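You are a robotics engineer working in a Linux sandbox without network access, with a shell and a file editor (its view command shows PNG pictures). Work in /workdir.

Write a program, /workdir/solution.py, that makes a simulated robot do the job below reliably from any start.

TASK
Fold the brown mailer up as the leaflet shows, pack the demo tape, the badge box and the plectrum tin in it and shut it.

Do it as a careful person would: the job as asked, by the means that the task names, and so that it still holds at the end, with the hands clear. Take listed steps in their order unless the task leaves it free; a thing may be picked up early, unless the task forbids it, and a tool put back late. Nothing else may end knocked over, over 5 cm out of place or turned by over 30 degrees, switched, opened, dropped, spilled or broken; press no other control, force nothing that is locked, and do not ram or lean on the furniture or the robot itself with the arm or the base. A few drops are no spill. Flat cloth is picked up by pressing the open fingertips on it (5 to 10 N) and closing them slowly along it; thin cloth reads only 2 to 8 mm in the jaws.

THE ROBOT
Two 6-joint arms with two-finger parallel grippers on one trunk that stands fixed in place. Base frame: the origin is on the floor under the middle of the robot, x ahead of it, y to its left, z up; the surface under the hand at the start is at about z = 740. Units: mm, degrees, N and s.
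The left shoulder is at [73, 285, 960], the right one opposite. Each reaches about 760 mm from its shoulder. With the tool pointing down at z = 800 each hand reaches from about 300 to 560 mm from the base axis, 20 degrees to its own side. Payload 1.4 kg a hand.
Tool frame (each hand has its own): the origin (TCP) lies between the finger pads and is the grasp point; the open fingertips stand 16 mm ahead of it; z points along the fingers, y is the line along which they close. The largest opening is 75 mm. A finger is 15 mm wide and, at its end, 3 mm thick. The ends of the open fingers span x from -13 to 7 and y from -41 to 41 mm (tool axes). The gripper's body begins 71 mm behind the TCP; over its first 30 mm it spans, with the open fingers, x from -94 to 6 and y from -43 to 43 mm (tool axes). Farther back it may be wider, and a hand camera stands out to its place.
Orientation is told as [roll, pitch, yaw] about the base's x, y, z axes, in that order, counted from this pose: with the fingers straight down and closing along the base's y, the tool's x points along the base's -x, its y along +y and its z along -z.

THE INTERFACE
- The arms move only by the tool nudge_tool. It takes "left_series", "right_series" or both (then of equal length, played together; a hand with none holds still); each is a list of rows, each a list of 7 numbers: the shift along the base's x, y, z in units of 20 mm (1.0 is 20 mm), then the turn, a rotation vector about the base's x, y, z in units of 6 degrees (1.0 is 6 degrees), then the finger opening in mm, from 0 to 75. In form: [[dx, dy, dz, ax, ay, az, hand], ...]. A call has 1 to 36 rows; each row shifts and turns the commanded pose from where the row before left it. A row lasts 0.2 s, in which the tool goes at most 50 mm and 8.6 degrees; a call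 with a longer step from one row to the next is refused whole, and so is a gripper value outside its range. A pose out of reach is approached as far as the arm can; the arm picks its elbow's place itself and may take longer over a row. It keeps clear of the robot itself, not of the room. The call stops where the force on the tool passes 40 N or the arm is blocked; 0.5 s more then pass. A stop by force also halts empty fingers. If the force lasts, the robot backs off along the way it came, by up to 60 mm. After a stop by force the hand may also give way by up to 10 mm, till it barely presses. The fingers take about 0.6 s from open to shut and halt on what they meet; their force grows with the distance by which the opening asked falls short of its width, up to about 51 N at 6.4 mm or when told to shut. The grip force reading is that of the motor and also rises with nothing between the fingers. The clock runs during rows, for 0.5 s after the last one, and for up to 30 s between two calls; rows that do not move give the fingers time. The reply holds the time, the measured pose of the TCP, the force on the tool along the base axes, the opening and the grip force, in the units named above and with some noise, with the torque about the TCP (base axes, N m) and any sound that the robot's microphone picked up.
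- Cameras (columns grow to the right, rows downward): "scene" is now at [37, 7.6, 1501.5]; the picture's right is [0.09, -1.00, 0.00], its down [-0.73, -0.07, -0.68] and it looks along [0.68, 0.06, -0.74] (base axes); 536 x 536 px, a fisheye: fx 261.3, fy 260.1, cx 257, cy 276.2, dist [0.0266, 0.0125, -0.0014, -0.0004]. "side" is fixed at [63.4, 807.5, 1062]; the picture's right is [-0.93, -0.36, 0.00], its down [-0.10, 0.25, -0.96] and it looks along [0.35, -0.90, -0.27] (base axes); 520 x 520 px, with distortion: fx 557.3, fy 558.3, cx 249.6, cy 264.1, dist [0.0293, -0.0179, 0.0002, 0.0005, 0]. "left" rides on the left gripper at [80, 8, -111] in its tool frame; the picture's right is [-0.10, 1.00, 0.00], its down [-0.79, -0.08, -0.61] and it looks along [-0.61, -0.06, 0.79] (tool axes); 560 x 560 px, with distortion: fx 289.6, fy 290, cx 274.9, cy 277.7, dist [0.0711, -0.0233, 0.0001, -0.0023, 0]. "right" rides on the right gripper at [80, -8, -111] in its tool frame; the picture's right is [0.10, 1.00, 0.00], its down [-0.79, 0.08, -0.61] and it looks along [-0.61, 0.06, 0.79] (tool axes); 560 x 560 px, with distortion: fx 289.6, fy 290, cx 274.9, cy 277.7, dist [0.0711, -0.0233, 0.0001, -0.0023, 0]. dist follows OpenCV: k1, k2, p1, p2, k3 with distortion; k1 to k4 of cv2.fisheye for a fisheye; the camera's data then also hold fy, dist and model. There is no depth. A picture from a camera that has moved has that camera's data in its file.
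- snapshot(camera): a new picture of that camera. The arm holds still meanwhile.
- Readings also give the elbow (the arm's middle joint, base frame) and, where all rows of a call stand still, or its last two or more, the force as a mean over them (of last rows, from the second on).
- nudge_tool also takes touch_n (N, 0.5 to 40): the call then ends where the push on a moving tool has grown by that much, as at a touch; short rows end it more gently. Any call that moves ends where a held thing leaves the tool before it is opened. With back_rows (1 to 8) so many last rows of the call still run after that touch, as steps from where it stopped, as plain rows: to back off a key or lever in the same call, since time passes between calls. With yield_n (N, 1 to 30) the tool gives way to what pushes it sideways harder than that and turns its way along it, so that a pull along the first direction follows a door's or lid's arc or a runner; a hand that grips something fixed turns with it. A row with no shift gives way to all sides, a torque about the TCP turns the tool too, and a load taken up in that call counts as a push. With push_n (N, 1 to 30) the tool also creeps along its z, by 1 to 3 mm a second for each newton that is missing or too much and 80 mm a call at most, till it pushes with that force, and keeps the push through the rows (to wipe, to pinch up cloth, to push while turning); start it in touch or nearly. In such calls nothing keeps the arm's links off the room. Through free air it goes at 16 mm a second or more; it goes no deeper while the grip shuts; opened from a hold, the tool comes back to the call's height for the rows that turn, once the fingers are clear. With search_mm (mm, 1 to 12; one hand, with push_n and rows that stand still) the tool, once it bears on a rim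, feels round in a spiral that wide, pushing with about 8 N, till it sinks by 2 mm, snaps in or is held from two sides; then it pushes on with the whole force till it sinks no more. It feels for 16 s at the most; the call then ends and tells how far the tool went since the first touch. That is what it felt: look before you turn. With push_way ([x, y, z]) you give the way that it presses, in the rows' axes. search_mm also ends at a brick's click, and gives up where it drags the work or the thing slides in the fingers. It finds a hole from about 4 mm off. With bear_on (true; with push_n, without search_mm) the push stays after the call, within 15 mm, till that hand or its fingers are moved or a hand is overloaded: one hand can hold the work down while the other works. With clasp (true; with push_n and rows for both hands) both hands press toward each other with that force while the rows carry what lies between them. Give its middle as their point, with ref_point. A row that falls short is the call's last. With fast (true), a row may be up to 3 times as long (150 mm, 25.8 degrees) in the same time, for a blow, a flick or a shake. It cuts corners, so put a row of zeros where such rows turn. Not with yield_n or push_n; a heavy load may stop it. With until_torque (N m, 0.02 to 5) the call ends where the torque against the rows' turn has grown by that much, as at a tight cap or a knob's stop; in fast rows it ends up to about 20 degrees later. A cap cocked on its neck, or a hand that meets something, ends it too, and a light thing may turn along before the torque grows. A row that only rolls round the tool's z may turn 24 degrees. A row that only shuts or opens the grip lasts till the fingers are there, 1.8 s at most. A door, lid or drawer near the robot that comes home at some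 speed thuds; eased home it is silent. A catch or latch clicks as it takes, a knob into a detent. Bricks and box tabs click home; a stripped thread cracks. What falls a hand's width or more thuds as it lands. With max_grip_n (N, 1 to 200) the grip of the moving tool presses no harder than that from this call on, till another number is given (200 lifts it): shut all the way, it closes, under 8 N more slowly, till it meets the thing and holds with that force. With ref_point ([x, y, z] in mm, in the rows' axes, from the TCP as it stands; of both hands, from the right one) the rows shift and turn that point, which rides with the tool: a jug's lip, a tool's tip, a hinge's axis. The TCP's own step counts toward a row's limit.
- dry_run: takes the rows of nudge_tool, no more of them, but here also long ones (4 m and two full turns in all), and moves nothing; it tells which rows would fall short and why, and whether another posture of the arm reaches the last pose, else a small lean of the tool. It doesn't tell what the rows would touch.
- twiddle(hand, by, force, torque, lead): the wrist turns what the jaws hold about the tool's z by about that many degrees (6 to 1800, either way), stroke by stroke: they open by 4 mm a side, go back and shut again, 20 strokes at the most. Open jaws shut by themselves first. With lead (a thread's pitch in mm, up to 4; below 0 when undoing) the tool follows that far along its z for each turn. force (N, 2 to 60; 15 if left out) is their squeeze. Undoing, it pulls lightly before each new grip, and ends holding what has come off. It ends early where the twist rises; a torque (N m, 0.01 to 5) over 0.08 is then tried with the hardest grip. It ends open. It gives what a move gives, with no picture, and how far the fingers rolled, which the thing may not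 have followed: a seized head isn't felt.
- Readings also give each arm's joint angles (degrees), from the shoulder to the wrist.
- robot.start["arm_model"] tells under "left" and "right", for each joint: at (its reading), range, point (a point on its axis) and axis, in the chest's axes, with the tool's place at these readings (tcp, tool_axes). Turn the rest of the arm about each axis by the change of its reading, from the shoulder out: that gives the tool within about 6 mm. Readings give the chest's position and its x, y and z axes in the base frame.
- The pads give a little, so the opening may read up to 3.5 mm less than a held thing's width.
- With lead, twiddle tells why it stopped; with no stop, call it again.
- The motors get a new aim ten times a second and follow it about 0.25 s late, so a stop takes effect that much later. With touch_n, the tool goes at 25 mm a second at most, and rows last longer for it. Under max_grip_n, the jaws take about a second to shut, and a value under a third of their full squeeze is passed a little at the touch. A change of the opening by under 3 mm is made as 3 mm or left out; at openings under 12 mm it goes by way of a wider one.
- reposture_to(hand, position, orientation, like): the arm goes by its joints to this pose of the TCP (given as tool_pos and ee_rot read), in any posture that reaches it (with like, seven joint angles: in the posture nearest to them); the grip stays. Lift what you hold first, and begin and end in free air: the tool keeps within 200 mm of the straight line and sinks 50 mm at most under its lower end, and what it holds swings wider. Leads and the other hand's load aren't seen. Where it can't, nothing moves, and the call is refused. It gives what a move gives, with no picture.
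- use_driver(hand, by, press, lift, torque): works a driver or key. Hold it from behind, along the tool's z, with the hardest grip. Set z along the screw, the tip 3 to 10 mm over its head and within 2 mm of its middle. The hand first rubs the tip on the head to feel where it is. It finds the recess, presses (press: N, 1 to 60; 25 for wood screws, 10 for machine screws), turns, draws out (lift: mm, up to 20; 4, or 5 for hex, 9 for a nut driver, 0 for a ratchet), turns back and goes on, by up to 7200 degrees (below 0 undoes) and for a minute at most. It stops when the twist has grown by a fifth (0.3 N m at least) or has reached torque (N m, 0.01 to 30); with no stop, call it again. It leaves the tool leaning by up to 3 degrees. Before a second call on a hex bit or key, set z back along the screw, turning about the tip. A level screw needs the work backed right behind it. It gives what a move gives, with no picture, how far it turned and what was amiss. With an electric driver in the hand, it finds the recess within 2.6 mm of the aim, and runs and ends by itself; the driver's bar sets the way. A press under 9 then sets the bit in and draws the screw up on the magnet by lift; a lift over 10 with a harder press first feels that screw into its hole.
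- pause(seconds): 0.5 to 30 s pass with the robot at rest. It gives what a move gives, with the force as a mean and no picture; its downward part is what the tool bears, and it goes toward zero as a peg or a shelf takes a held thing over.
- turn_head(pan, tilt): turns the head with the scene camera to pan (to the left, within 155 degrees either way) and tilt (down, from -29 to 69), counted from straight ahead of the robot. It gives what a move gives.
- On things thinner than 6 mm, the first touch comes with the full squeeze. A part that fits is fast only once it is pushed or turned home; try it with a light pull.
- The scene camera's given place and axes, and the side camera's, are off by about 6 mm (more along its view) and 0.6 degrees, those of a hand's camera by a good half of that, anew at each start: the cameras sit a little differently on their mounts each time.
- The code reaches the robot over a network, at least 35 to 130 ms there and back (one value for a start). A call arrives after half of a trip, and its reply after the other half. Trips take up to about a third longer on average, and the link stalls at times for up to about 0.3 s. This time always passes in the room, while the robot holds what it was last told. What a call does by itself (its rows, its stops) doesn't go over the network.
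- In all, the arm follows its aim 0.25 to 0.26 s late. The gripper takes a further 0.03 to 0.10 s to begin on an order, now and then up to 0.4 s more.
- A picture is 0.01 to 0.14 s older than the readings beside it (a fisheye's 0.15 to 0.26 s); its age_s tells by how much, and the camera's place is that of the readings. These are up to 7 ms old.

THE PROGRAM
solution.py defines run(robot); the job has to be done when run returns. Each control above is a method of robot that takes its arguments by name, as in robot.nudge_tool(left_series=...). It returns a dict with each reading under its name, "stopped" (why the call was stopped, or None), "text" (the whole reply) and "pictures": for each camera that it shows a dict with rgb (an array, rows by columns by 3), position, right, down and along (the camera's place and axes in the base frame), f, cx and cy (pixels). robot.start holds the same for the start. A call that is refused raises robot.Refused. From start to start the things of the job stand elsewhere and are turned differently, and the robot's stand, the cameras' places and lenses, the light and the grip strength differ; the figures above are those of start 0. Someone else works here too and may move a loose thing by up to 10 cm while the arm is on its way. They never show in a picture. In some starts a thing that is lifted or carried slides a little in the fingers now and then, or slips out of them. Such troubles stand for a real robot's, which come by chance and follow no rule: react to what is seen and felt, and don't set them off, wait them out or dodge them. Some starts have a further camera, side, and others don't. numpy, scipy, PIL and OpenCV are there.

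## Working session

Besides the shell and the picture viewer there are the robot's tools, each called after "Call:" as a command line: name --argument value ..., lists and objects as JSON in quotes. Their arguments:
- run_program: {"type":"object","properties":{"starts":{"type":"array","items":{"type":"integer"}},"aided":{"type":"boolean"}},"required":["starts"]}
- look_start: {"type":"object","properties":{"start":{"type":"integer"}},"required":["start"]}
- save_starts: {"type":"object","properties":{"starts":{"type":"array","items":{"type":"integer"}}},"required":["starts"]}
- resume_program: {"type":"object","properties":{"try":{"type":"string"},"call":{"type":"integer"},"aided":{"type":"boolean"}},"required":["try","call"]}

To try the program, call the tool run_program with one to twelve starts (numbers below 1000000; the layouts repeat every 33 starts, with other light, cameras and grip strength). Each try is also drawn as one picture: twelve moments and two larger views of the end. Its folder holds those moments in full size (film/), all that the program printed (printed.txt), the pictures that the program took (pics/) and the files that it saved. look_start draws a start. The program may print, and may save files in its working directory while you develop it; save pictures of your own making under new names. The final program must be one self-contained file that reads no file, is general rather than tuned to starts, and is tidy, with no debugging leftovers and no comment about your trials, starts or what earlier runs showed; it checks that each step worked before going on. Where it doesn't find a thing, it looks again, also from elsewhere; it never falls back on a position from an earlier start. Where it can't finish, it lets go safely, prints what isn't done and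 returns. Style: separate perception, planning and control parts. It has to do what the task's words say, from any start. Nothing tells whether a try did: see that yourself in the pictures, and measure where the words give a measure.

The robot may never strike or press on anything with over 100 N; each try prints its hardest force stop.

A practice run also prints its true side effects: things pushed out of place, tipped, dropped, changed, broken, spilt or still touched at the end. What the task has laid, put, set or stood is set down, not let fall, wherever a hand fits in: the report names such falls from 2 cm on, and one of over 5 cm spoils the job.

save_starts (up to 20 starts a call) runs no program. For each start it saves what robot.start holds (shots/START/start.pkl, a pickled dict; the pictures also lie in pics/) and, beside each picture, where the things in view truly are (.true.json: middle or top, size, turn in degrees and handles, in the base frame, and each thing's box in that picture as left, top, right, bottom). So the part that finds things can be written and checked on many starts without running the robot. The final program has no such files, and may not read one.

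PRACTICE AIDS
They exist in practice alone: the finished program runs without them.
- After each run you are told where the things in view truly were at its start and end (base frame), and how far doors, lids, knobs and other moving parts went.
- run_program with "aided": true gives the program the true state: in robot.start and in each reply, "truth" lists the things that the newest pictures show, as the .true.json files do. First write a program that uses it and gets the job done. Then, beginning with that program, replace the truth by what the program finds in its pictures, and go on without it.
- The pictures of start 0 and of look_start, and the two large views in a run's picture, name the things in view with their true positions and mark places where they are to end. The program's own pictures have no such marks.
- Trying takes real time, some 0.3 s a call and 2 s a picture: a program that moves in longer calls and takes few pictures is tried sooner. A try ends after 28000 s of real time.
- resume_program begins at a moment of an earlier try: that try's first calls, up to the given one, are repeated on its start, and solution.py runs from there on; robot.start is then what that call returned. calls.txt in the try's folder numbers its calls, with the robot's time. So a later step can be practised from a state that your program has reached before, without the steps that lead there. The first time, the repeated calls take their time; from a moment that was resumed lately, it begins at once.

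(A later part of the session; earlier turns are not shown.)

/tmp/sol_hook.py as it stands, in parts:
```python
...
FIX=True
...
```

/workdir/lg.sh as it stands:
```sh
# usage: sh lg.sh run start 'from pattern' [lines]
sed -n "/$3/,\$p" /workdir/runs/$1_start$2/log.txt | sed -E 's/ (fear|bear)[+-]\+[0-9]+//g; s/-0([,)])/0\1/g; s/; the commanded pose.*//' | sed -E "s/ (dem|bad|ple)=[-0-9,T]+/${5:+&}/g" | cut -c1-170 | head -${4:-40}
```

Call:
run_program --starts '[0,1,5,6,7,8,10,11]' --aided true

```text
start 0: the program ran to its end; ended at 850 s after 427 calls; force stops 0; side effects: none; picture: runs/079_start0/film.png
truly, at the start (base frame, mm): brown mailer middle [351.0, -104.0, 741.0], turned -109.0 degrees; demo tape middle [315.0, 322.0, 775.0], turned -53.0 degrees; brown mailer inside top [354.0, -105.0, 743.0], turned -109.0 degrees; badge box middle [414.0, -403.0, 749.0], turned -108.0 degrees; plectrum tin middle [431.0, -503.0, 748.0], turned -37.0 degrees; brown mailer left front ear middle [300.0, 32.0, 741.0], turned to -0.0 degrees (shut 90.0, open 0.0); brown mailer front wall middle [263.0, -74.0, 741.0], turned to 0.0 degrees (shut 90.0, open 0.0); brown mailer left outer wall middle [392.0, 17.0, 741.0], turned to -0.0 degrees (shut 90.0, open 0.0); brown mailer left wall top middle [405.0, 54.0, 741.0], turned to 0.0 degrees (shut 90.0, open 0.0); brown mailer right inner wall middle [284.0, -299.0, 741.0], turned to 0.0 degrees (shut 90.0, open 0.0); brown mailer right wall top middle [296.0, -262.0, 741.0], turned to 0.0 degrees (shut 90.0, open 0.0); brown mailer left inner wall middle [417.0, 92.0, 741.0], turned to 0.0 degrees (shut 90.0, open 0.0); brown mailer right outer wall middle [309.0, -224.0, 741.0], turned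 to -0.0 degrees (shut 90.0, open 0.0); brown mailer right front ear middle [227.0, -181.0, 741.0], turned to -0.0 degrees (shut 90.0, open 0.0); brown mailer right back ear middle [401.0, -240.0, 741.0], turned to 0.0 degrees (shut 90.0, open 0.0); brown mailer left back ear middle [474.0, -27.0, 741.0], turned to 0.0 degrees (shut 90.0, open 0.0)
truly, at the end (base frame, mm): brown mailer middle [424.0, -2.0, 741.0], turned -90.0 degrees; demo tape middle [453.0, -1.0, 778.0], turned -90.0 degrees; brown mailer inside top [428.0, -2.0, 743.0], turned -90.0 degrees; badge box middle [409.0, -32.0, 752.0], turned 0.0 degrees; plectrum tin middle [411.0, 26.0, 751.0], turned 0.0 degrees; brown mailer right wall top middle [424.0, -90.0, 815.0], turned to 89.0 degrees (shut 90.0, open 0.0); brown mailer left wall top middle [423.0, 86.0, 814.0], turned to 93.1 degrees (shut 90.0, open 0.0)
truly, parts that move: brown mailer left front ear turns from 90 (shut) to 0 (open) degrees: -0 at the start, -72.2 to 152.2 on the way, 89.5 at the end; brown mailer front wall turns from 90 (shut) to 0 (open) degrees: 0 at the start, 0 to 159.5 on the way, 89.5 at the end; brown mailer left outer wall turns from 90 (shut) to 0 (open) degrees: -0 at the start, -0.5 to 90.4 on the way, 89.6 at the end; brown mailer left wall top turns from 90 (shut) to 0 (open) degrees: 0 at the start, -0.5 to 99.1 on the way, 93.1 at the end; brown mailer right inner wall turns from 90 (shut) to 0 (open) degrees: 0 at the start, 0 to 108.3 on the way, 90.4 at the end; brown mailer right wall top turns from 90 (shut) to 0 (open) degrees: 0 at the start, -0.6 to 99.3 on the way, 89 at the end; brown mailer left inner wall turns from 90 (shut) to 0 (open) degrees: 0 at the start, 0 to 102.3 on the way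, 86.3 at the end; brown mailer right outer wall turns from 90 (shut) to 0 (open) degrees: -0 at the start, -0.2 to 90.3 on the way, 89.6 at the end

start 1: the program ran to its end; ended at 978 s after 484 calls; force stops 0; side effects: none; picture: runs/079_start1/film.png
truly, at the start (base frame, mm): brown mailer middle [424.0, 29.0, 741.0], turned 52.0 degrees; demo tape middle [439.0, 297.0, 775.0], turned -47.0 degrees; brown mailer inside top [421.0, 31.0, 743.0], turned 52.0 degrees; badge box middle [295.0, -312.0, 749.0], turned 138.0 degrees; plectrum tin middle [546.0, -347.0, 748.0], turned 52.0 degrees; brown mailer left inner wall middle [296.0, -134.0, 741.0], turned to 0.0 degrees (shut 90.0, open 0.0); brown mailer left wall top middle [320.0, -103.0, 741.0], turned to 0.0 degrees (shut 90.0, open 0.0); brown mailer left front ear middle [426.0, -117.0, 741.0], turned to -0.0 degrees (shut 90.0, open 0.0); brown mailer left outer wall middle [345.0, -72.0, 741.0], turned to -0.0 degrees (shut 90.0, open 0.0); brown mailer left back ear middle [282.0, -3.0, 741.0], turned to 0.0 degrees (shut 90.0, open 0.0); brown mailer right lid wing middle [346.0, 226.0, 741.0], turned to 0.0 degrees (shut 90.0, open 0.0); brown mailer front wall middle [497.0, -29.0, 741.0], turned to 0.0 degrees (shut 90.0, open 0.0); brown mailer tuck flap middle [211.0, 197.0, 741.0], turned to -0.0 degrees (shut 90.0, open 0.0); brown mailer left lid wing middle [214.0, 59.0, 741.0], turned to 0.0 degrees (shut 90.0, open 0.0); brown mailer back wall middle [351.0, 86.0, 741.0], turned to -0.0 degrees (shut 90.0, open 0.0); brown mailer lid middle [279.0, 143.0, 741.0], turned to -0.0 degrees (shut 90.0, open 0.0)
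truly, at the end (base frame, mm): brown mailer middle [421.0, -6.0, 741.0], turned -90.0 degrees; demo tape middle [451.0, -6.0, 778.0], turned -90.0 degrees; brown mailer inside top [425.0, -6.0, 743.0], turned -90.0 degrees; badge box middle [406.0, -38.0, 752.0], turned 180.0 degrees; plectrum tin middle [407.0, 22.0, 751.0], turned 0.0 degrees; brown mailer right wall top middle [421.0, -93.0, 815.0], turned to 87.3 degrees (shut 90.0, open 0.0); brown mailer left wall top middle [421.0, 82.0, 815.0], turned to 88.4 degrees (shut 90.0, open 0.0)
truly, parts that move: brown mailer left inner wall turns from 90 (shut) to 0 (open) degrees: 0 at the start, 0 to 108 on the way, 91 at the end; brown mailer left wall top turns from 90 (shut) to 0 (open) degrees: 0 at the start, -0.7 to 99.5 on the way, 88.4 at the end; brown mailer left front ear turns from 90 (shut) to 0 (open) degrees: -0 at the start, -70.5 to 152.3 on the way, 89.5 at the end; brown mailer left outer wall turns from 90 (shut) to 0 (open) degrees: -0 at the start, -4.4 to 90.4 on the way, 89.6 at the end; brown mailer left back ear turns from 90 (shut) to 0 (open) degrees: 0 at the start, -28 to 151.4 on the way, 90 at the end; brown mailer right lid wing turns from 90 (shut) to 0 (open) degrees: 0 at the start, -2.9 to 168.3 on the way, 94.7 at the end; brown mailer front wall turns from 90 (shut) to 0 (open) degrees: 0 at the start, 0 to 159 on the way, 89.3 at the end; brown mailer tuck flap turns from 90 (shut) to 0 (open) degrees: -0 at the start, -0 to 113.8 on the way, 90.5 at the end

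start 5: the program ran to its end; ended at 927 s after 490 calls; force stops 0; side effects: none; picture: runs/079_start5/film.png
truly, at the start (base frame, mm): brown mailer middle [392.0, -114.0, 741.0], turned -111.0 degrees; demo tape middle [472.0, 291.0, 775.0], turned -86.0 degrees; brown mailer inside top [396.0, -116.0, 743.0], turned -111.0 degrees; badge box middle [475.0, -306.0, 749.0], turned 123.0 degrees; plectrum tin middle [487.0, -443.0, 748.0], turned -3.0 degrees; brown mailer left front ear middle [346.0, 24.0, 741.0], turned to -0.0 degrees (shut 90.0, open 0.0); brown mailer front wall middle [305.0, -82.0, 741.0], turned to -0.0 degrees (shut 90.0, open 0.0); brown mailer left outer wall middle [437.0, 5.0, 741.0], turned to -0.0 degrees (shut 90.0, open 0.0); brown mailer left wall top middle [451.0, 42.0, 741.0], turned to 0.0 degrees (shut 90.0, open 0.0); brown mailer right wall top middle [333.0, -271.0, 742.0], turned to 0.0 degrees (shut 90.0, open 0.0); brown mailer right outer wall middle [347.0, -234.0, 741.0], turned to 0.0 degrees (shut 90.0, open 0.0); brown mailer left inner wall middle [465.0, 79.0, 741.0], turned to 0.0 degrees (shut 90.0, open 0.0); brown mailer right inner wall middle [319.0, -308.0, 742.0], turned to 0.0 degrees (shut 90.0, open 0.0); brown mailer right front ear middle [267.0, -187.0, 741.0], turned to 0.0 degrees (shut 90.0, open 0.0); brown mailer right back ear middle [438.0, -252.0, 741.0], turned to 0.0 degrees (shut 90.0, open 0.0); brown mailer left back ear middle [518.0, -41.0, 741.0], turned to 0.0 degrees (shut 90.0, open 0.0)
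truly, at the end (base frame, mm): brown mailer middle [424.0, 9.0, 741.0], turned -90.0 degrees; demo tape middle [452.0, 8.0, 778.0], turned -91.0 degrees; brown mailer inside top [428.0, 9.0, 743.0], turned -90.0 degrees; badge box middle [410.0, -20.0, 752.0], turned 179.0 degrees; plectrum tin middle [410.0, 36.0, 751.0], turned 0.0 degrees; brown mailer right wall top middle [423.0, -79.0, 815.0], turned to 88.5 degrees (shut 90.0, open 0.0); brown mailer left wall top middle [425.0, 97.0, 815.0], turned to 87.9 degrees (shut 90.0, open 0.0)
truly, parts that move: brown mailer left front ear turns from 90 (shut) to 0 (open) degrees: -0 at the start, -69.2 to 152.6 on the way, 89.5 at the end; brown mailer front wall turns from 90 (shut) to 0 (open) degrees: -0 at the start, -0 to 158.6 on the way, 89.3 at the end; brown mailer left outer wall turns from 90 (shut) to 0 (open) degrees: -0 at the start, -0.1 to 90.3 on the way, 89.6 at the end; brown mailer left wall top turns from 90 (shut) to 0 (open) degrees: 0 at the start, -0.6 to 99.3 on the way, 87.9 at the end; brown mailer right wall top turns from 90 (shut) to 0 (open) degrees: 0 at the start, -0.6 to 99.2 on the way, 88.5 at the end; brown mailer right outer wall turns from 90 (shut) to 0 (open) degrees: 0 at the start, -2.4 to 90.3 on the way, 89.6 at the end; brown mailer left inner wall turns from 90 (shut) to 0 (open) degrees: 0 at the start, 0 to 110.6 on the way, 91.5 at the end; brown mailer right inner wall turns from 90 (shut) to 0 (open) degrees: 0 at the start, 0 to 108.6 on the way, 90.9 at the end

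start 6: the program ran to its end; ended at 698 s after 395 calls; force stops 0; side effects: none; picture: runs/079_start6/film.png
truly, at the start (base frame, mm): brown mailer middle [420.0, 97.0, 741.0], turned -114.0 degrees; demo tape middle [488.0, 415.0, 775.0], turned -113.0 degrees; brown mailer inside top [423.0, 95.0, 743.0], turned -114.0 degrees; badge box middle [318.0, -329.0, 749.0], turned -169.0 degrees; plectrum tin middle [438.0, -154.0, 748.0], turned 125.0 degrees; brown mailer right inner wall middle [334.0, -91.0, 741.0], turned to 0.0 degrees (shut 90.0, open 0.0); brown mailer right wall top middle [351.0, -56.0, 741.0], turned to 0.0 degrees (shut 90.0, open 0.0); brown mailer right outer wall middle [367.0, -19.0, 741.0], turned to -0.0 degrees (shut 90.0, open 0.0); brown mailer front wall middle [335.0, 135.0, 741.0], turned to -0.0 degrees (shut 90.0, open 0.0); brown mailer right front ear middle [290.0, 32.0, 741.0], turned to -0.0 degrees (shut 90.0, open 0.0); brown mailer right back ear middle [457.0, -43.0, 741.0], turned to 0.0 degrees (shut 90.0, open 0.0); brown mailer left front ear middle [382.0, 237.0, 741.0], turned to -0.0 degrees (shut 90.0, open 0.0); brown mailer left outer wall middle [472.0, 213.0, 741.0], turned to -0.0 degrees (shut 90.0, open 0.0); brown mailer right lid wing middle [543.0, -76.0, 741.0], turned to 0.0 degrees (shut 90.0, open 0.0); brown mailer left wall top middle [488.0, 250.0, 741.0], turned to 0.0 degrees (shut 90.0, open 0.0); brown mailer back wall middle [504.0, 59.0, 741.0], turned to -0.0 degrees (shut 90.0, open 0.0)
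truly, at the end (base frame, mm): brown mailer middle [441.0, 135.0, 742.0], turned -141.0 degrees; demo tape middle [455.0, 471.0, 775.0], turned -65.0 degrees; brown mailer inside top [443.0, 132.0, 743.0], turned -141.0 degrees; badge box middle [336.0, -470.0, 749.0], turned 180.0 degrees; plectrum tin middle [454.0, -472.0, 748.0], turned 180.0 degrees; brown mailer left front ear middle [470.0, 277.0, 742.0], turned to 0.0 degrees (shut 90.0, open 0.0); brown mailer front wall middle [382.0, 207.0, 742.0], turned to -0.0 degrees (shut 90.0, open 0.0)
truly, parts that move: brown mailer right inner wall turns from 90 (shut) to 0 (open) degrees: 0 at the start, 0 to 0 on the way, 0 at the end; brown mailer right wall top turns from 90 (shut) to 0 (open) degrees: 0 at the start, 0 to 0 on the way, 0 at the end; brown mailer right outer wall turns from 90 (shut) to 0 (open) degrees: -0 at the start, -0 to -0 on the way, -0 at the end; brown mailer front wall turns from 90 (shut) to 0 (open) degrees: -0 at the start, -0 to -0 on the way, -0 at the end; brown mailer right front ear turns from 90 (shut) to 0 (open) degrees: -0 at the start, -0 to -0 on the way, 0 at the end; brown mailer right back ear turns from 90 (shut) to 0 (open) degrees: 0 at the start, 0 to 0.1 on the way, 0.1 at the end; brown mailer left front ear turns from 90 (shut) to 0 (open) degrees: -0 at the start, -0 to -0 on the way, 0 at the end; brown mailer left outer wall turns from 90 (shut) to 0 (open) degrees: -0 at the start, -0 to -0 on the way, -0 at the end

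start 7: the program ran to its end; ended at 578 s after 338 calls; force stops 0; side effects: none; picture: runs/079_start7/film.png
truly, at the start (base frame, mm): brown mailer middle [419.0, 142.0, 741.0], turned -132.0 degrees; demo tape middle [341.0, 376.0, 775.0], turned -97.0 degrees; brown mailer inside top [422.0, 139.0, 743.0], turned -132.0 degrees; badge box middle [549.0, -192.0, 749.0], turned 79.0 degrees; plectrum tin middle [415.0, -286.0, 748.0], turned 51.0 degrees; brown mailer front wall middle [350.0, 204.0, 741.0], turned to 0.0 degrees (shut 90.0, open 0.0); brown mailer right inner wall middle [281.0, -12.0, 741.0], turned to 0.0 degrees (shut 90.0, open 0.0); brown mailer right wall top middle [307.0, 17.0, 741.0], turned to 0.0 degrees (shut 90.0, open 0.0); brown mailer right front ear middle [275.0, 119.0, 741.0], turned to -0.0 degrees (shut 90.0, open 0.0); brown mailer right back ear middle [412.0, -3.0, 741.0], turned to 0.0 degrees (shut 90.0, open 0.0); brown mailer left front ear middle [426.0, 287.0, 741.0], turned to -0.0 degrees (shut 90.0, open 0.0); brown mailer right outer wall middle [334.0, 47.0, 741.0], turned to -0.0 degrees (shut 90.0, open 0.0); brown mailer right lid wing middle [484.0, -60.0, 741.0], turned to 0.0 degrees (shut 90.0, open 0.0); brown mailer left outer wall middle [504.0, 237.0, 741.0], turned to -0.0 degrees (shut 90.0, open 0.0); brown mailer back wall middle [488.0, 80.0, 741.0], turned to -0.0 degrees (shut 90.0, open 0.0); brown mailer left wall top middle [531.0, 266.0, 741.0], turned to 0.0 degrees (shut 90.0, open 0.0)
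truly, at the end (base frame, mm): brown mailer middle [454.0, 118.0, 742.0], turned -149.0 degrees; demo tape middle [335.0, 469.0, 775.0], turned -45.0 degrees; brown mailer inside top [456.0, 114.0, 743.0], turned -149.0 degrees; badge box middle [534.0, -473.0, 749.0], turned 0.0 degrees; plectrum tin middle [412.0, -475.0, 748.0], turned 0.0 degrees; brown mailer front wall middle [406.0, 197.0, 742.0], turned to -0.0 degrees (shut 90.0, open 0.0); brown mailer left front ear middle [503.0, 254.0, 742.0], turned to 0.0 degrees (shut 90.0, open 0.0)
truly, parts that move: brown mailer front wall turns from 90 (shut) to 0 (open) degrees: 0 at the start, 0 to 0 on the way, -0 at the end; brown mailer right inner wall turns from 90 (shut) to 0 (open) degrees: 0 at the start, 0 to 0 on the way, 0 at the end; brown mailer right wall top turns from 90 (shut) to 0 (open) degrees: 0 at the start, 0 to 0 on the way, 0 at the end; brown mailer right front ear turns from 90 (shut) to 0 (open) degrees: -0 at the start, -0 to -0 on the way, 0 at the end; brown mailer right back ear turns from 90 (shut) to 0 (open) degrees: 0 at the start, 0 to 0 on the way, 0 at the end; brown mailer left front ear turns from 90 (shut) to 0 (open) degrees: -0 at the start, -0 to -0 on the way, 0 at the end; brown mailer right outer wall turns from 90 (shut) to 0 (open) degrees: -0 at the start, -0 to -0 on the way, 0 at the end; brown mailer right lid wing turns from 90 (shut) to 0 (open) degrees: 0 at the start, 0 to 0.1 on the way, -0 at the end

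start 8: the program ran to its end; ended at 843 s after 423 calls; force stops 0; side effects: none; picture: runs/079_start8/film.png
truly, at the start (base frame, mm): brown mailer middle [359.0, 60.0, 741.0], turned -91.0 degrees; demo tape middle [398.0, 386.0, 775.0], turned -100.0 degrees; brown mailer inside top [363.0, 59.0, 743.0], turned -91.0 degrees; badge box middle [272.0, -245.0, 749.0], turned 69.0 degrees; plectrum tin middle [244.0, -351.0, 748.0], turned 52.0 degrees; brown mailer left front ear middle [269.0, 173.0, 742.0], turned to -0.0 degrees (shut 90.0, open 0.0); brown mailer left outer wall middle [360.0, 187.0, 741.0], turned to -0.0 degrees (shut 90.0, open 0.0); brown mailer left wall top middle [361.0, 227.0, 741.0], turned to 0.0 degrees (shut 90.0, open 0.0); brown mailer front wall middle [266.0, 61.0, 742.0], turned to 0.0 degrees (shut 90.0, open 0.0); brown mailer right inner wall middle [356.0, -147.0, 741.0], turned to 0.0 degrees (shut 90.0, open 0.0); brown mailer right wall top middle [356.0, -108.0, 741.0], turned to 0.0 degrees (shut 90.0, open 0.0); brown mailer left inner wall middle [361.0, 266.0, 741.0], turned to 0.0 degrees (shut 90.0, open 0.0); brown mailer right outer wall middle [357.0, -68.0, 741.0], turned to -0.0 degrees (shut 90.0, open 0.0); brown mailer right front ear middle [265.0, -52.0, 742.0], turned to -0.0 degrees (shut 90.0, open 0.0); brown mailer left back ear middle [452.0, 171.0, 741.0], turned to 0.0 degrees (shut 90.0, open 0.0); brown mailer back wall middle [452.0, 58.0, 741.0], turned to 0.0 degrees (shut 90.0, open 0.0)
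truly, at the end (base frame, mm): brown mailer middle [429.0, -6.0, 741.0], turned -90.0 degrees; demo tape middle [459.0, -5.0, 778.0], turned -90.0 degrees; brown mailer inside top [433.0, -6.0, 743.0], turned -90.0 degrees; badge box middle [412.0, -39.0, 752.0], turned 0.0 degrees; plectrum tin middle [411.0, 17.0, 751.0], turned 0.0 degrees; brown mailer right lid wing middle [479.0, -113.0, 869.0], turned to -1.1 degrees (shut 90.0, open 0.0); brown mailer left lid wing middle [473.0, 100.0, 868.0], turned to 9.3 degrees (shut 90.0, open 0.0); brown mailer right wall top middle [429.0, -94.0, 815.0], turned to 88.8 degrees (shut 90.0, open 0.0); brown mailer left wall top middle [428.0, 82.0, 815.0], turned to 89.0 degrees (shut 90.0, open 0.0)
truly, parts that move: brown mailer left front ear turns from 90 (shut) to 0 (open) degrees: -0 at the start, -74.1 to 152.5 on the way, 89.5 at the end; brown mailer left outer wall turns from 90 (shut) to 0 (open) degrees: -0 at the start, -3.1 to 90.3 on the way, 89.6 at the end; brown mailer left wall top turns from 90 (shut) to 0 (open) degrees: 0 at the start, -0.5 to 99.1 on the way, 89 at the end; brown mailer front wall turns from 90 (shut) to 0 (open) degrees: 0 at the start, 0 to 160.1 on the way, 89.5 at the end; brown mailer right inner wall turns from 90 (shut) to 0 (open) degrees: 0 at the start, 0 to 109.8 on the way, 90.7 at the end; brown mailer right wall top turns from 90 (shut) to 0 (open) degrees: 0 at the start, -0.4 to 99.4 on the way, 88.8 at the end; brown mailer left inner wall turns from 90 (shut) to 0 (open) degrees: 0 at the start, 0 to 110.3 on the way, 90.5 at the end; brown mailer right outer wall turns from 90 (shut) to 0 (open) degrees: -0 at the start, -0.3 to 90.3 on the way, 89.6 at the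 end

start 10: the program ran to its end; ended at 113 s after 79 calls; force stops 0; side effects: none; picture: runs/079_start10/film.png
truly, at the start (base frame, mm): brown mailer middle [260.0, 15.0, 741.0], turned -89.0 degrees; demo tape middle [422.0, 324.0, 775.0], turned -79.0 degrees; brown mailer inside top [264.0, 15.0, 743.0], turned -89.0 degrees; badge box middle [454.0, -234.0, 749.0], turned -63.0 degrees; plectrum tin middle [213.0, -385.0, 748.0], turned 77.0 degrees; brown mailer left back ear middle [351.0, 128.0, 741.0], turned to 0.0 degrees (shut 90.0, open 0.0); brown mailer left outer wall middle [259.0, 142.0, 741.0], turned to -0.0 degrees (shut 90.0, open 0.0); brown mailer right inner wall middle [262.0, -192.0, 741.0], turned to 0.0 degrees (shut 90.0, open 0.0); brown mailer right wall top middle [262.0, -153.0, 741.0], turned to 0.0 degrees (shut 90.0, open 0.0); brown mailer back wall middle [353.0, 15.0, 741.0], turned to -0.0 degrees (shut 90.0, open 0.0); brown mailer left wall top middle [259.0, 182.0, 741.0], turned to 0.0 degrees (shut 90.0, open 0.0); brown mailer right back ear middle [353.0, -97.0, 741.0], turned to 0.0 degrees (shut 90.0, open 0.0); brown mailer right outer wall middle [261.0, -113.0, 741.0], turned to -0.0 degrees (shut 90.0, open 0.0); brown mailer left lid wing middle [443.0, 123.0, 741.0], turned to 0.0 degrees (shut 90.0, open 0.0); brown mailer left inner wall middle [258.0, 221.0, 741.0], turned to 0.0 degrees (shut 90.0, open 0.0); brown mailer left front ear middle [168.0, 126.0, 741.0], turned to -0.0 degrees (shut 90.0, open 0.0)
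truly, at the end (base frame, mm): brown mailer middle [260.0, 15.0, 741.0], turned -89.0 degrees; demo tape middle [422.0, 324.0, 775.0], turned -79.0 degrees; brown mailer inside top [264.0, 15.0, 743.0], turned -89.0 degrees; badge box middle [454.0, -234.0, 749.0], turned -63.0 degrees; plectrum tin middle [213.0, -385.0, 748.0], turned 77.0 degrees; brown mailer left inner wall middle [258.0, 221.0, 741.0], turned to 0.0 degrees (shut 90.0, open 0.0); brown mailer right inner wall middle [262.0, -192.0, 741.0], turned to 0.0 degrees (shut 90.0, open 0.0); brown mailer left wall top middle [259.0, 182.0, 741.0], turned to 0.0 degrees (shut 90.0, open 0.0)
truly, parts that move: brown mailer left back ear turns from 90 (shut) to 0 (open) degrees: 0 at the start, 0 to 0 on the way, 0 at the end; brown mailer left outer wall turns from 90 (shut) to 0 (open) degrees: -0 at the start, -0 to -0 on the way, -0 at the end; brown mailer right inner wall turns from 90 (shut) to 0 (open) degrees: 0 at the start, 0 to 0 on the way, 0 at the end; brown mailer right wall top turns from 90 (shut) to 0 (open) degrees: 0 at the start, 0 to 0 on the way, 0 at the end; brown mailer back wall turns from 90 (shut) to 0 (open) degrees: -0 at the start, -0 to -0 on the way, -0 at the end; brown mailer left wall top turns from 90 (shut) to 0 (open) degrees: 0 at the start, 0 to 0 on the way, 0 at the end; brown mailer right back ear turns from 90 (shut) to 0 (open) degrees: 0 at the start, 0 to 0 on the way, 0 at the end; brown mailer right outer wall turns from 90 (shut) to 0 (open) degrees: -0 at the start, -0 to -0 on the way, -0 at the end

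start 11: the program ran to its end; ended at 974 s after 503 calls; force stops 0; side effects: none; picture: runs/079_start11/film.png
truly, at the start (base frame, mm): brown mailer middle [341.0, -173.0, 741.0], turned 95.0 degrees; demo tape middle [460.0, 161.0, 775.0], turned -81.0 degrees; brown mailer inside top [337.0, -174.0, 743.0], turned 95.0 degrees; badge box middle [316.0, -474.0, 749.0], turned -58.0 degrees; plectrum tin middle [439.0, -566.0, 748.0], turned 1.0 degrees; brown mailer right wall top middle [327.0, -7.0, 741.0], turned to 0.0 degrees (shut 90.0, open 0.0); brown mailer right inner wall middle [324.0, 32.0, 741.0], turned to 0.0 degrees (shut 90.0, open 0.0); brown mailer right outer wall middle [330.0, -46.0, 741.0], turned to -0.0 degrees (shut 90.0, open 0.0); brown mailer right back ear middle [240.0, -69.0, 741.0], turned to -0.0 degrees (shut 90.0, open 0.0); brown mailer right front ear middle [423.0, -53.0, 741.0], turned to -0.0 degrees (shut 90.0, open 0.0); brown mailer right lid wing middle [149.0, -83.0, 741.0], turned to 0.0 degrees (shut 90.0, open 0.0); brown mailer left inner wall middle [359.0, -379.0, 741.0], turned to 0.0 degrees (shut 90.0, open 0.0); brown mailer back wall middle [249.0, -182.0, 741.0], turned to -0.0 degrees (shut 90.0, open 0.0); brown mailer left wall top middle [356.0, -340.0, 741.0], turned to 0.0 degrees (shut 90.0, open 0.0); brown mailer left outer wall middle [353.0, -301.0, 741.0], turned to -0.0 degrees (shut 90.0, open 0.0); brown mailer left back ear middle [260.0, -294.0, 741.0], turned to 0.0 degrees (shut 90.0, open 0.0)
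truly, at the end (base frame, mm): brown mailer middle [419.0, -2.0, 741.0], turned -90.0 degrees; demo tape middle [449.0, 2.0, 778.0], turned -91.0 degrees; badge box middle [407.0, -33.0, 752.0], turned -1.0 degrees; plectrum tin middle [407.0, 26.0, 751.0], turned -1.0 degrees; brown mailer right wall top middle [419.0, -89.0, 815.0], turned to 88.3 degrees (shut 90.0, open 0.0)
truly, parts that move: brown mailer right wall top turns from 90 (shut) to 0 (open) degrees: 0 at the start, -0.5 to 99.3 on the way, 88.3 at the end; brown mailer right inner wall turns from 90 (shut) to 0 (open) degrees: 0 at the start, 0 to 109.9 on the way, 91.1 at the end; brown mailer right outer wall turns from 90 (shut) to 0 (open) degrees: -0 at the start, -0.7 to 90.3 on the way, 89.6 at the end; brown mailer right back ear turns from 90 (shut) to 0 (open) degrees: -0 at the start, -29.3 to 151.3 on the way, 89.5 at the end; brown mailer right front ear turns from 90 (shut) to 0 (open) degrees: -0 at the start, -74 to 151.8 on the way, 89.5 at the end; brown mailer right lid wing turns from 90 (shut) to 0 (open) degrees: 0 at the start, -1.8 to 170 on the way, 94.2 at the end; brown mailer left inner wall turns from 90 (shut) to 0 (open) degrees: 0 at the start, 0 to 106.9 on the way, 86.3 at the end; brown mailer back wall turns from 90 (shut) to 0 (open) degrees: -0 at the start, -0 to 148.9 on the way, 90.7 at the end
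```

```bash
cd /workdir; cat > sm.sh <<'E'
# usage: sh sm.sh run
for d in /workdir/runs/$1_start*; do echo "--- ${d##*/}"; awk '/^==/{s=$2" "$3" "$4" "$5" "$6} /Starting|GIVING|CRASH|FIX|BAD|ALL DONE/{print "["s"]",substr($0,1,120)} /^END/{print}' $d/log.txt | sed -E 's/ (fear|bear|outer)[+-]=90//g; s/; the comm.*//' | cut -c1-230; done
E
sh sm.sh 079
```

```text
--- 079_start0
[401 shut the lid sim] ALL DONE
END front=90 back=91 lid=89 flap=90 top+=89 inner+=90 wing+=98 top-=93 inner-=86 wing-=92 @=424,-2,-90 dem=453,-1,778,-90 bad=409,-32,752,0 ple=411,26,751,0 sim 850 real 1333
--- 079_start1
[406 fold the right wing] Starting over: stopped in row 6 (left hand): the arm was blocked
[406 fold the right wing] Starting over: stopped in row 6 (left hand): the arm was blocked
[458 shut the lid sim] ALL DONE
END front=89 back=90 lid=89 flap=90 top+=87 inner+=92 wing+=95 top-=88 inner-=91 wing-=90 @=421,-6,-90 dem=451,-6,778,-90 bad=406,-38,752,180 ple=407,22,751,0 sim 978 real 1484
--- 079_start10
[59 make room for it] Starting over: a pose is out of reach.
[59 make room for it] Starting over: a pose is out of reach.
[59 make room for it] Starting over: a pose is out of reach.
[59 make room for it] Starting over: a pose is out of reach.
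[59 make room for it] GIVING UP make room for it it did not work in 4 attempts
END @=260,15,-89 dem=422,324,775,-79 bad=454,-234,749,-63 ple=213,-385,748,77 sim 113 real 178
--- 079_start11
[188 fold the back wall] 196 GLANCE 120/228=0.53 0.2s d (5,5,-0) back-7 FIX 
[477 shut the lid sim] ALL DONE
END front=90 back=91 lid=89 flap=90 top+=88 inner+=91 wing+=94 top-=93 inner-=86 wing-=99 @=419,-2,-90 dem=449,2,778,-91 bad=407,-33,752,-1 ple=407,26,751,-1 sim 974 real 1492
--- 079_start5
[464 shut the lid sim] ALL DONE
END front=89 back=90 lid=89 flap=91 top+=88 inner+=91 wing+=99 top-=88 inner-=92 wing-=90 @=424,9,-90 dem=452,8,778,-91 bad=410,-20,752,179 ple=410,36,751,0 sim 927 real 1368
--- 079_start6
[165 fold the front wall] Starting over: it did not work in 8 attempts.
[165 fold the front wall] Starting over: it did not work in 8 attempts.
[165 fold the front wall] Starting over: it did not work in 8 attempts.
[165 fold the front wall] GIVING UP fold the front wall it did not work in 3 attempts
END @=441,135,-141 dem=455,471,775,-65 bad=336,-470,749,180 ple=454,-472,748,180 sim 698 real 837
--- 079_start7
[108 fold the front wall] Starting over: it did not work in 8 attempts.
[108 fold the front wall] Starting over: it did not work in 8 attempts.
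[108 fold the front wall] Starting over: it did not work in 8 attempts.
[108 fold the front wall] GIVING UP fold the front wall it did not work in 3 attempts
END @=454,118,-149 dem=335,469,775,-45 bad=534,-473,749,0 ple=412,-475,748,0 sim 577 real 759
--- 079_start8
[116 fold the front wall] Starting over: stopped in row 29 (right hand): the arm was blocked
[116 fold the front wall] Starting over: stopped in row 29 (right hand): the arm was blocked
[356 fold the left wing] GIVING UP fold the left wing it did not work in 3 attempts
END front=90 back=91 lid=6 flap=-1 top+=89 inner+=91 wing+=-1 top-=89 inner-=90 wing-=9 @=429,-6,-90 dem=459,-5,778,-90 bad=412,-39,752,0 ple=411,17,751,0 sim 843 real 1239
```

View /workdir/runs/079_start0/film.png

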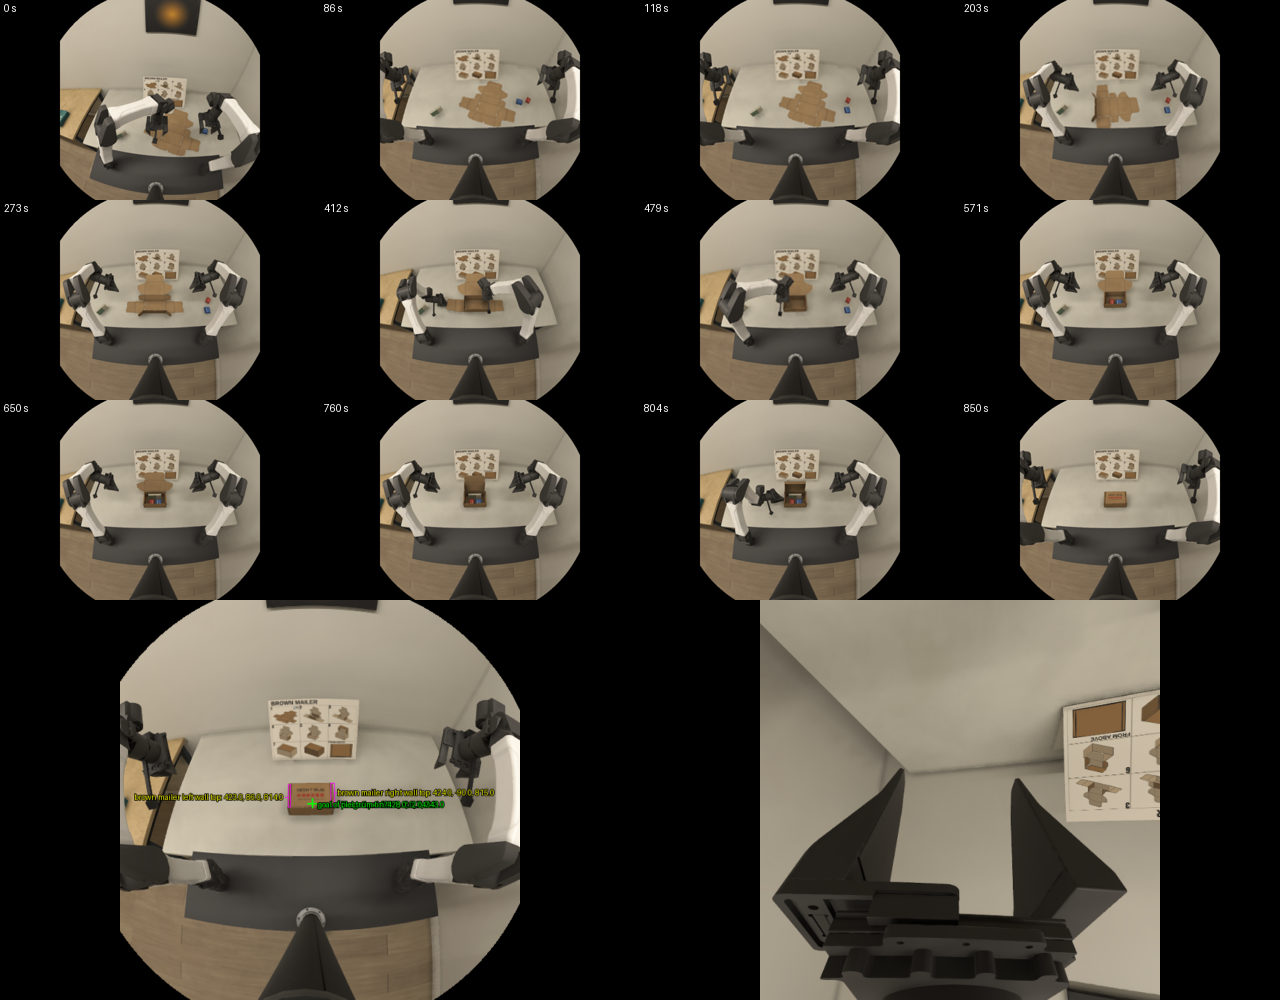

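```bash
cd /workdir; sh lg.sh 079 10 '== .* make room' 9; echo; sh lg.sh 079 7 '== .* fold the front' 16; echo; sh lg.sh 079 6 '== .* fold the front' 22
```

```text
== 59 make room for it sim 77 real 132
61 ITEM badge box scene (0,0,-1) 
63 ITEM plectrum tin scene (-1,-2,-3) 
65 ITEM demo tape scene (1,2,1) 
66 looks r(400,-51,96) F(0,0,1) e(-1,4,7) r(1,0,3) w74.9   the arm can: row 13 (row 13: the arm would meet the robot's body; short by 10.0 mm and 3.0 degrees)
Starting over: a pose is out of reach.
67 pose_both l(-385,74,358) F(0,1,1) e(0,0,-1) r(0,0,0) w74.9 r(413,61,354) F(0,0,-2) e(-1,1,-4) r(-1,0,0) w74.9  
68 ITEM plectrum tin scene (-1,-3,-3) 
69 looks r(401,-53,103) F(1,-1,1) e(-1,2,15) r(1,-1,4) w74.9   the arm can: row 13 (row 13: the arm would meet the robot's body; short by 14.0 mm and 4.0 degrees)

== 108 fold the front wall sim 166 real 262
109 approach l(2,-147,-1) F(1,0,6) e(2,-4,0) r(-1,-1,0) w0.0 r(98,250,0) F(1,1,6) e(4,-1,2) r(0,-1,0) w0.0  
110 close_in l(4,-145,-2) F(-1,-4,5) e(4,-28,0) r(-6,-1,1) w0.0 r(96,248,0) F(6,0,6) e(23,12,1) r(1,-4,-2) w0.0  
111 slide l(-3,-128,-1) F(3,-4,4) e(19,-34,0) r(-7,-4,0) w0.0 r(260,113,-1) F(-3,3,3) e(-19,10,1) r(2,4,0) w0.0  
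112 shove l(-1,-127,-2) F(3,-2,2) e(10,-9,0) r(-2,-2,0) w0.0 r(303,91,0) F(-3,1,2) e(-19,3,1) r(1,4,0) w0.0 @=470,126,-140 
113 leave l(10,-154,89) F(0,0,0) e(1,0,0) r(0,0,0) w0.0 r(309,96,88) F(1,0,-1) e(1,0,-1) r(-1,0,0) w0.0  
117 SURVEY 772/779=0.99 0.3s d (1,1,0)  
118 approach l(4,-145,-1) F(0,-1,6) e(4,-3,0) r(-1,-1,0) w0.0 r(97,252,0) F(1,-1,7) e(4,0,1) r(0,-1,0) w0.0  
119 close_in l(5,-142,-2) F(0,-5,4) e(6,-25,0) r(-5,-1,1) w0.0 r(95,249,0) F(7,0,8) e(23,14,1) r(1,-4,-2) w0.0  
120 slide l(34,-144,-2) F(3,-1,4) e(11,-7,0) r(-2,-2,0) w0.0 r(275,111,-1) F(-3,3,3) e(-16,7,1) r(1,3,0) w0.0 @=469,130,-141 
121 shove l(26,-145,-2) F(3,-2,3) e(20,-7,0) r(-1,-4,0) w0.0 r(298,101,-1) F(-3,2,2) e(-20,3,1) r(1,4,0) w0.0  
122 leave l(16,-151,88) F(1,0,0) e(2,-1,0) r(0,0,0) w0.0 r(308,104,89) F(-1,0,-1) e(1,-1,0) r(0,0,0) w0.0  
126 SURVEY 768/777=0.99 0.3s d (1,1,0)  
127 approach l(2,-146,-1) F(0,0,4) e(2,-3,0) r(-1,0,0) w0.0 r(99,251,0) F(4,0,5) e(6,0,1) r(0,-1,0) w0.0  
128 close_in l(3,-142,-2) F(0,-5,4) e(4,-25,0) r(-5,-1,1) w0.0 r(98,249,0) F(6,1,8) e(26,13,1) r(1,-5,-2) w0.0  
129 slide l(31,-140,-2) F(3,-1,3) e(11,-6,0) r(-1,-2,0) w0.0 r(276,111,0) F(-2,2,1) e(-12,4,1) r(1,3,0) w0.0 @=465,130,-141 

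== 165 fold the front wall sim 263 real 362
166 approach l(-2,-147,-3) F(0,0,7) e(-1,-3,-1) r(0,0,0) w0.0 r(100,245,-2) F(1,-1,6) e(4,-5,0) r(-1,-1,0) w0.0  
167 close_in l(-3,-145,-2) F(2,-5,5) e(-2,-28,-1) r(-6,0,0) w0.0 r(95,242,-2) F(5,-1,5) e(20,8,0) r(0,-3,-2) w0.0  
168 slide l(-6,-129,-3) F(2,0,3) e(6,-7,-1) r(-1,-1,0) w0.0 r(267,95,-1) F(-3,2,2) e(-13,5,1) r(1,3,0) w0.0 @=444,129,-135 
169 shove r(285,88,-1) F(-3,1,2) e(-18,4,1) r(1,4,0) w0.0  
170 leave l(-8,-135,87) F(0,0,-1) e(2,-1,-2) r(0,0,0) w0.0 r(301,100,88) F(0,0,-1) e(0,0,-1) r(0,0,0) w0.0 @=450,135,-137 
174 SURVEY 754/769=0.98 0.3s d (0,1,0)  
175 approach l(1,-147,-3) F(0,0,7) e(2,-4,-1) r(0,0,0) w0.0 r(100,248,-1) F(0,1,6) e(5,-2,0) r(-1,-1,0) w0.0  
176 close_in l(2,-142,-3) F(0,-4,3) e(3,-25,-2) r(-5,-1,1) w0.0 r(86,240,-2) F(6,0,6) e(12,5,0) r(1,-2,-1) w0.0  
177 slide l(11,-134,-3) F(3,-3,4) e(8,-13,-2) r(-2,-2,0) w0.0 r(270,110,-1) F(-2,2,3) e(-13,4,0) r(0,3,0) w0.0 @=450,135,-138 
178 shove l(9,-134,-3) F(3,-2,4) e(20,-17,-2) r(-3,-4,0) w0.0 r(290,104,-1) F(-3,1,2) e(-18,3,1) r(0,4,0) w0.0  
179 leave l(-7,-136,86) F(0,-1,0) e(1,-1,-3) r(0,0,0) w0.0 r(300,106,86) F(-1,0,0) e(0,1,-2) r(0,0,0) w0.0  
183 SURVEY 753/770=0.98 0.3s d (0,1,0)  
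184 approach l(-1,-147,-3) F(0,0,6) e(1,-3,-2) r(0,0,0) w0.0 r(102,248,-2) F(2,0,5) e(5,-2,0) r(0,-1,0) w0.0  
185 close_in l(1,-141,-3) F(0,-5,5) e(2,-23,-2) r(-5,0,1) w0.0 r(99,245,-2) F(6,0,6) e(24,11,0) r(1,-4,-2) w0.0  
186 slide l(11,-135,-3) F(2,-2,4) e(12,-15,-2) r(-3,-2,0) w0.0 r(265,112,-1) F(-3,2,2) e(-14,5,0) r(1,3,-1) w0.0 @=446,133,-138 
187 shove l(5,-134,-3) F(4,-3,5) e(25,-19,-2) r(-4,-5,0) w0.0 r(286,104,-1) F(-3,1,2) e(-18,3,1) r(1,4,0) w0.0 @=447,133,-138 
188 leave l(-11,-136,86) F(1,0,0) e(0,-2,-3) r(0,0,0) w0.0 r(298,107,88) F(0,-1,0) e(1,1,-1) r(0,0,0) w0.0  
192 SURVEY 745/761=0.98 0.3s d (0,1,0)  
193 approach l(-1,-147,-3) F(0,0,6) e(1,-3,-1) r(0,0,0) w0.0 r(102,247,-2) F(1,0,6) e(5,-2,0) r(0,-1,0) w0.0  
194 close_in l(0,-143,-3) F(0,-4,4) e(2,-25,-2) r(-5,0,1) w0.0 r(100,245,-2) F(6,1,5) e(24,11,-1) r(1,-5,-2) w0.0  
195 slide l(13,-136,-3) F(3,-3,5) e(13,-17,-2) r(-3,-3,0) w0.0 r(265,116,-1) F(-2,1,2) e(-11,3,1) r(0,3,0) w0.0 @=444,133,-139 
```

```bash
cd /workdir; ls dev; grep -n -i 'friction\|drag\|slide' dev/*.py dev/*.md 2>/dev/null | grep -v hook | cut -c1-170 | head -20; for s in 0 1 5 8 11; do echo "-- $s"; sh lg.sh 079 $s '== .* fold the front' 30 | grep -E 'close_in|slide|shove|leave.* r\(.*r\(.*r\(|blocked' | cut -c1-150; done
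```

```text
base.py
cam.py
ctl.py
e1.py
e2.py
e3.py
e4.py
e5.py
e6.py
e7.py
e8.py
e9.py
flat.py
g1.py
geo.py
hook.py
kin.py
kin_.py
st.py
-- 0
97 close_in l(-156,-76,-2) F(-4,-3,5) e(-18,-20,0) r(-4,4,1) w0.0 r(91,242,-2) F(1,1,1) e(14,7,-1) r(1,-2,-1) w0.0  
98 slide l(-148,-59,-1) F(1,-2,2) e(-2,-8,0) r(-2,0,1) w0.0 r(87,236,-3) F(-3,1,2) e(4,6,-1) r(1,0,0) w0.0 @=367,105,-174 
99 leave l(-156,-67,87) F(0,0,-1) e(0,-1,-2) r(-1,0,0) w0.0 r(94,242,90) F(0,1,-1) e(0,2,1) r(0,0,0) w0.0 @=368,105,-175 
-- 1
110 close_in l(78,243,-3) F(0,2,2) e(1,7,-2) r(2,0,0) w0.0 r(-3,-130,-2) F(0,-3,2) e(-4,-14,0) r(-2,0,-2) w0.0 @=423,27,52 
111 slide l(88,233,-3) F(-6,5,6) e(-43,32,-1) r(7,9,0) w0.0 r(-29,-129,-3) F(3,-1,1) e(-3,-6,-1) r(-1,0,0) w0.0 @=361,-96,11 
112 shove l(91,229,-3) F(-6,3,5) e(-40,22,-2) r(5,9,0) w0.0 @=379,-99,0 
113 leave l(85,238,87) F(1,-1,-1) e(-2,4,-2) r(0,0,0) w0.0 r(-22,-143,89) F(1,0,-1) e(-1,-2,1) r(0,0,0) w0.0  
-- 5
153 close_in l(-155,-79,-3) F(-3,-3,3) e(-16,-21,-2) r(-4,3,1) w0.0 r(94,244,1) F(2,3,3) e(19,9,2) r(1,-3,-2) w0.0  
154 slide l(-146,-60,-2) F(1,-2,2) e(0,-11,0) r(-2,0,1) w0.0 r(85,236,0) F(-2,1,3) e(2,5,1) r(1,0,0) w0.0 @=366,113,-174 
155 leave l(-155,-63,87) F(0,0,0) e(3,-2,-2) r(0,0,0) w0.0 r(98,242,88) F(0,0,-1) e(1,2,-1) r(0,0,0) w0.0 @=367,112,-174 
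-- 8
118 close_in l(-154,-76,-2) F(-2,-2,4) e(-14,-18,0) r(-4,3,0) w0.0 r(94,246,2) F(1,3,3) e(21,10,3) r(1,-2,-3) w0.0  
119 slide l(-146,-57,0) F(2,-3,2) e(-3,-10,1) r(-2,0,0) w0.0 r(88,235,1) F(-2,1,3) e(-3,5,2) r(1,0,0) w0.0 @=376,106,-173 
120 leave l(-153,-63,87) F(1,0,-1) e(0,-2,-2) r(-1,0,0) w0.0 r(101,241,86) F(1,1,-1) e(-1,1,-3) r(0,0,0) w0.0 @=377,106,-174 
125 attempt r(-26,11,4) F(0,1,2) e(4,1,2) r(-1,-1,0) w0.0 @=377,108,-174  <stopped in row 29 (right hand): the arm was blocked
Starting over: stopped in row 29 (right hand): the arm was blocked
131 attempt r(-30,9,4) F(0,1,0) e(2,0,3) r(-1,0,0) w0.0 @=375,107,-174  <stopped in row 29 (right hand): the arm was blocked
Starting over: stopped in row 29 (right hand): the arm was blocked
-- 11
153 close_in l(157,-70,2) F(3,-1,4) e(19,-12,3) r(-2,-3,2) w0.0 r(-150,-66,-1) F(-2,-3,1) e(-10,-9,1) r(-2,1,0) w0.0  
154 slide l(152,-109,2) F(-4,1,3) e(-20,-3,3) r(0,4,-1) w0.0 r(-138,-84,0) F(-5,9,9) e(-34,54,1) r(11,5,-3) w0.0 fear+=1 @=325,-31,128 
155 shove l(140,-126,2) F(-4,1,3) e(-27,0,3) r(0,6,0) w0.0 r(-140,-117,-1) F(-1,10,9) e(-20,64,1) r(13,3,-2) w0.0 @=318,-12,135 
156 leave l(154,-131,90) F(-1,1,-1) e(3,0,1) r(0,0,0) w0.0 r(-151,-125,86) F(0,0,-1) e(0,3,-2) r(1,0,0) w0.0  
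162 close_in l(2,-124,1) F(-1,-1,1) e(2,-5,3) r(-1,0,0) w0.0 r(-151,72,-1) F(-2,3,4) e(-12,17,0) r(3,2,0) w0.0  
163 slide l(4,-125,2) F(-5,-1,4) e(-19,0,3) r(0,4,0) w0.0 r(-145,33,5) F(2,3,4) e(-4,8,6) r(1,0,-1) w0.0 @=371,100,174 
164 shove l(12,-134,2) F(-3,1,2) e(-21,6,4) r(1,4,0) w0.0 @=367,98,177 
165 leave l(17,-147,88) F(0,1,-1) e(1,-1,-1) r(0,0,0) w0.0 r(-157,41,87) F(-3,-3,-1) e(-1,0,-2) r(0,0,0) w0.0 @=368,98,177 
```

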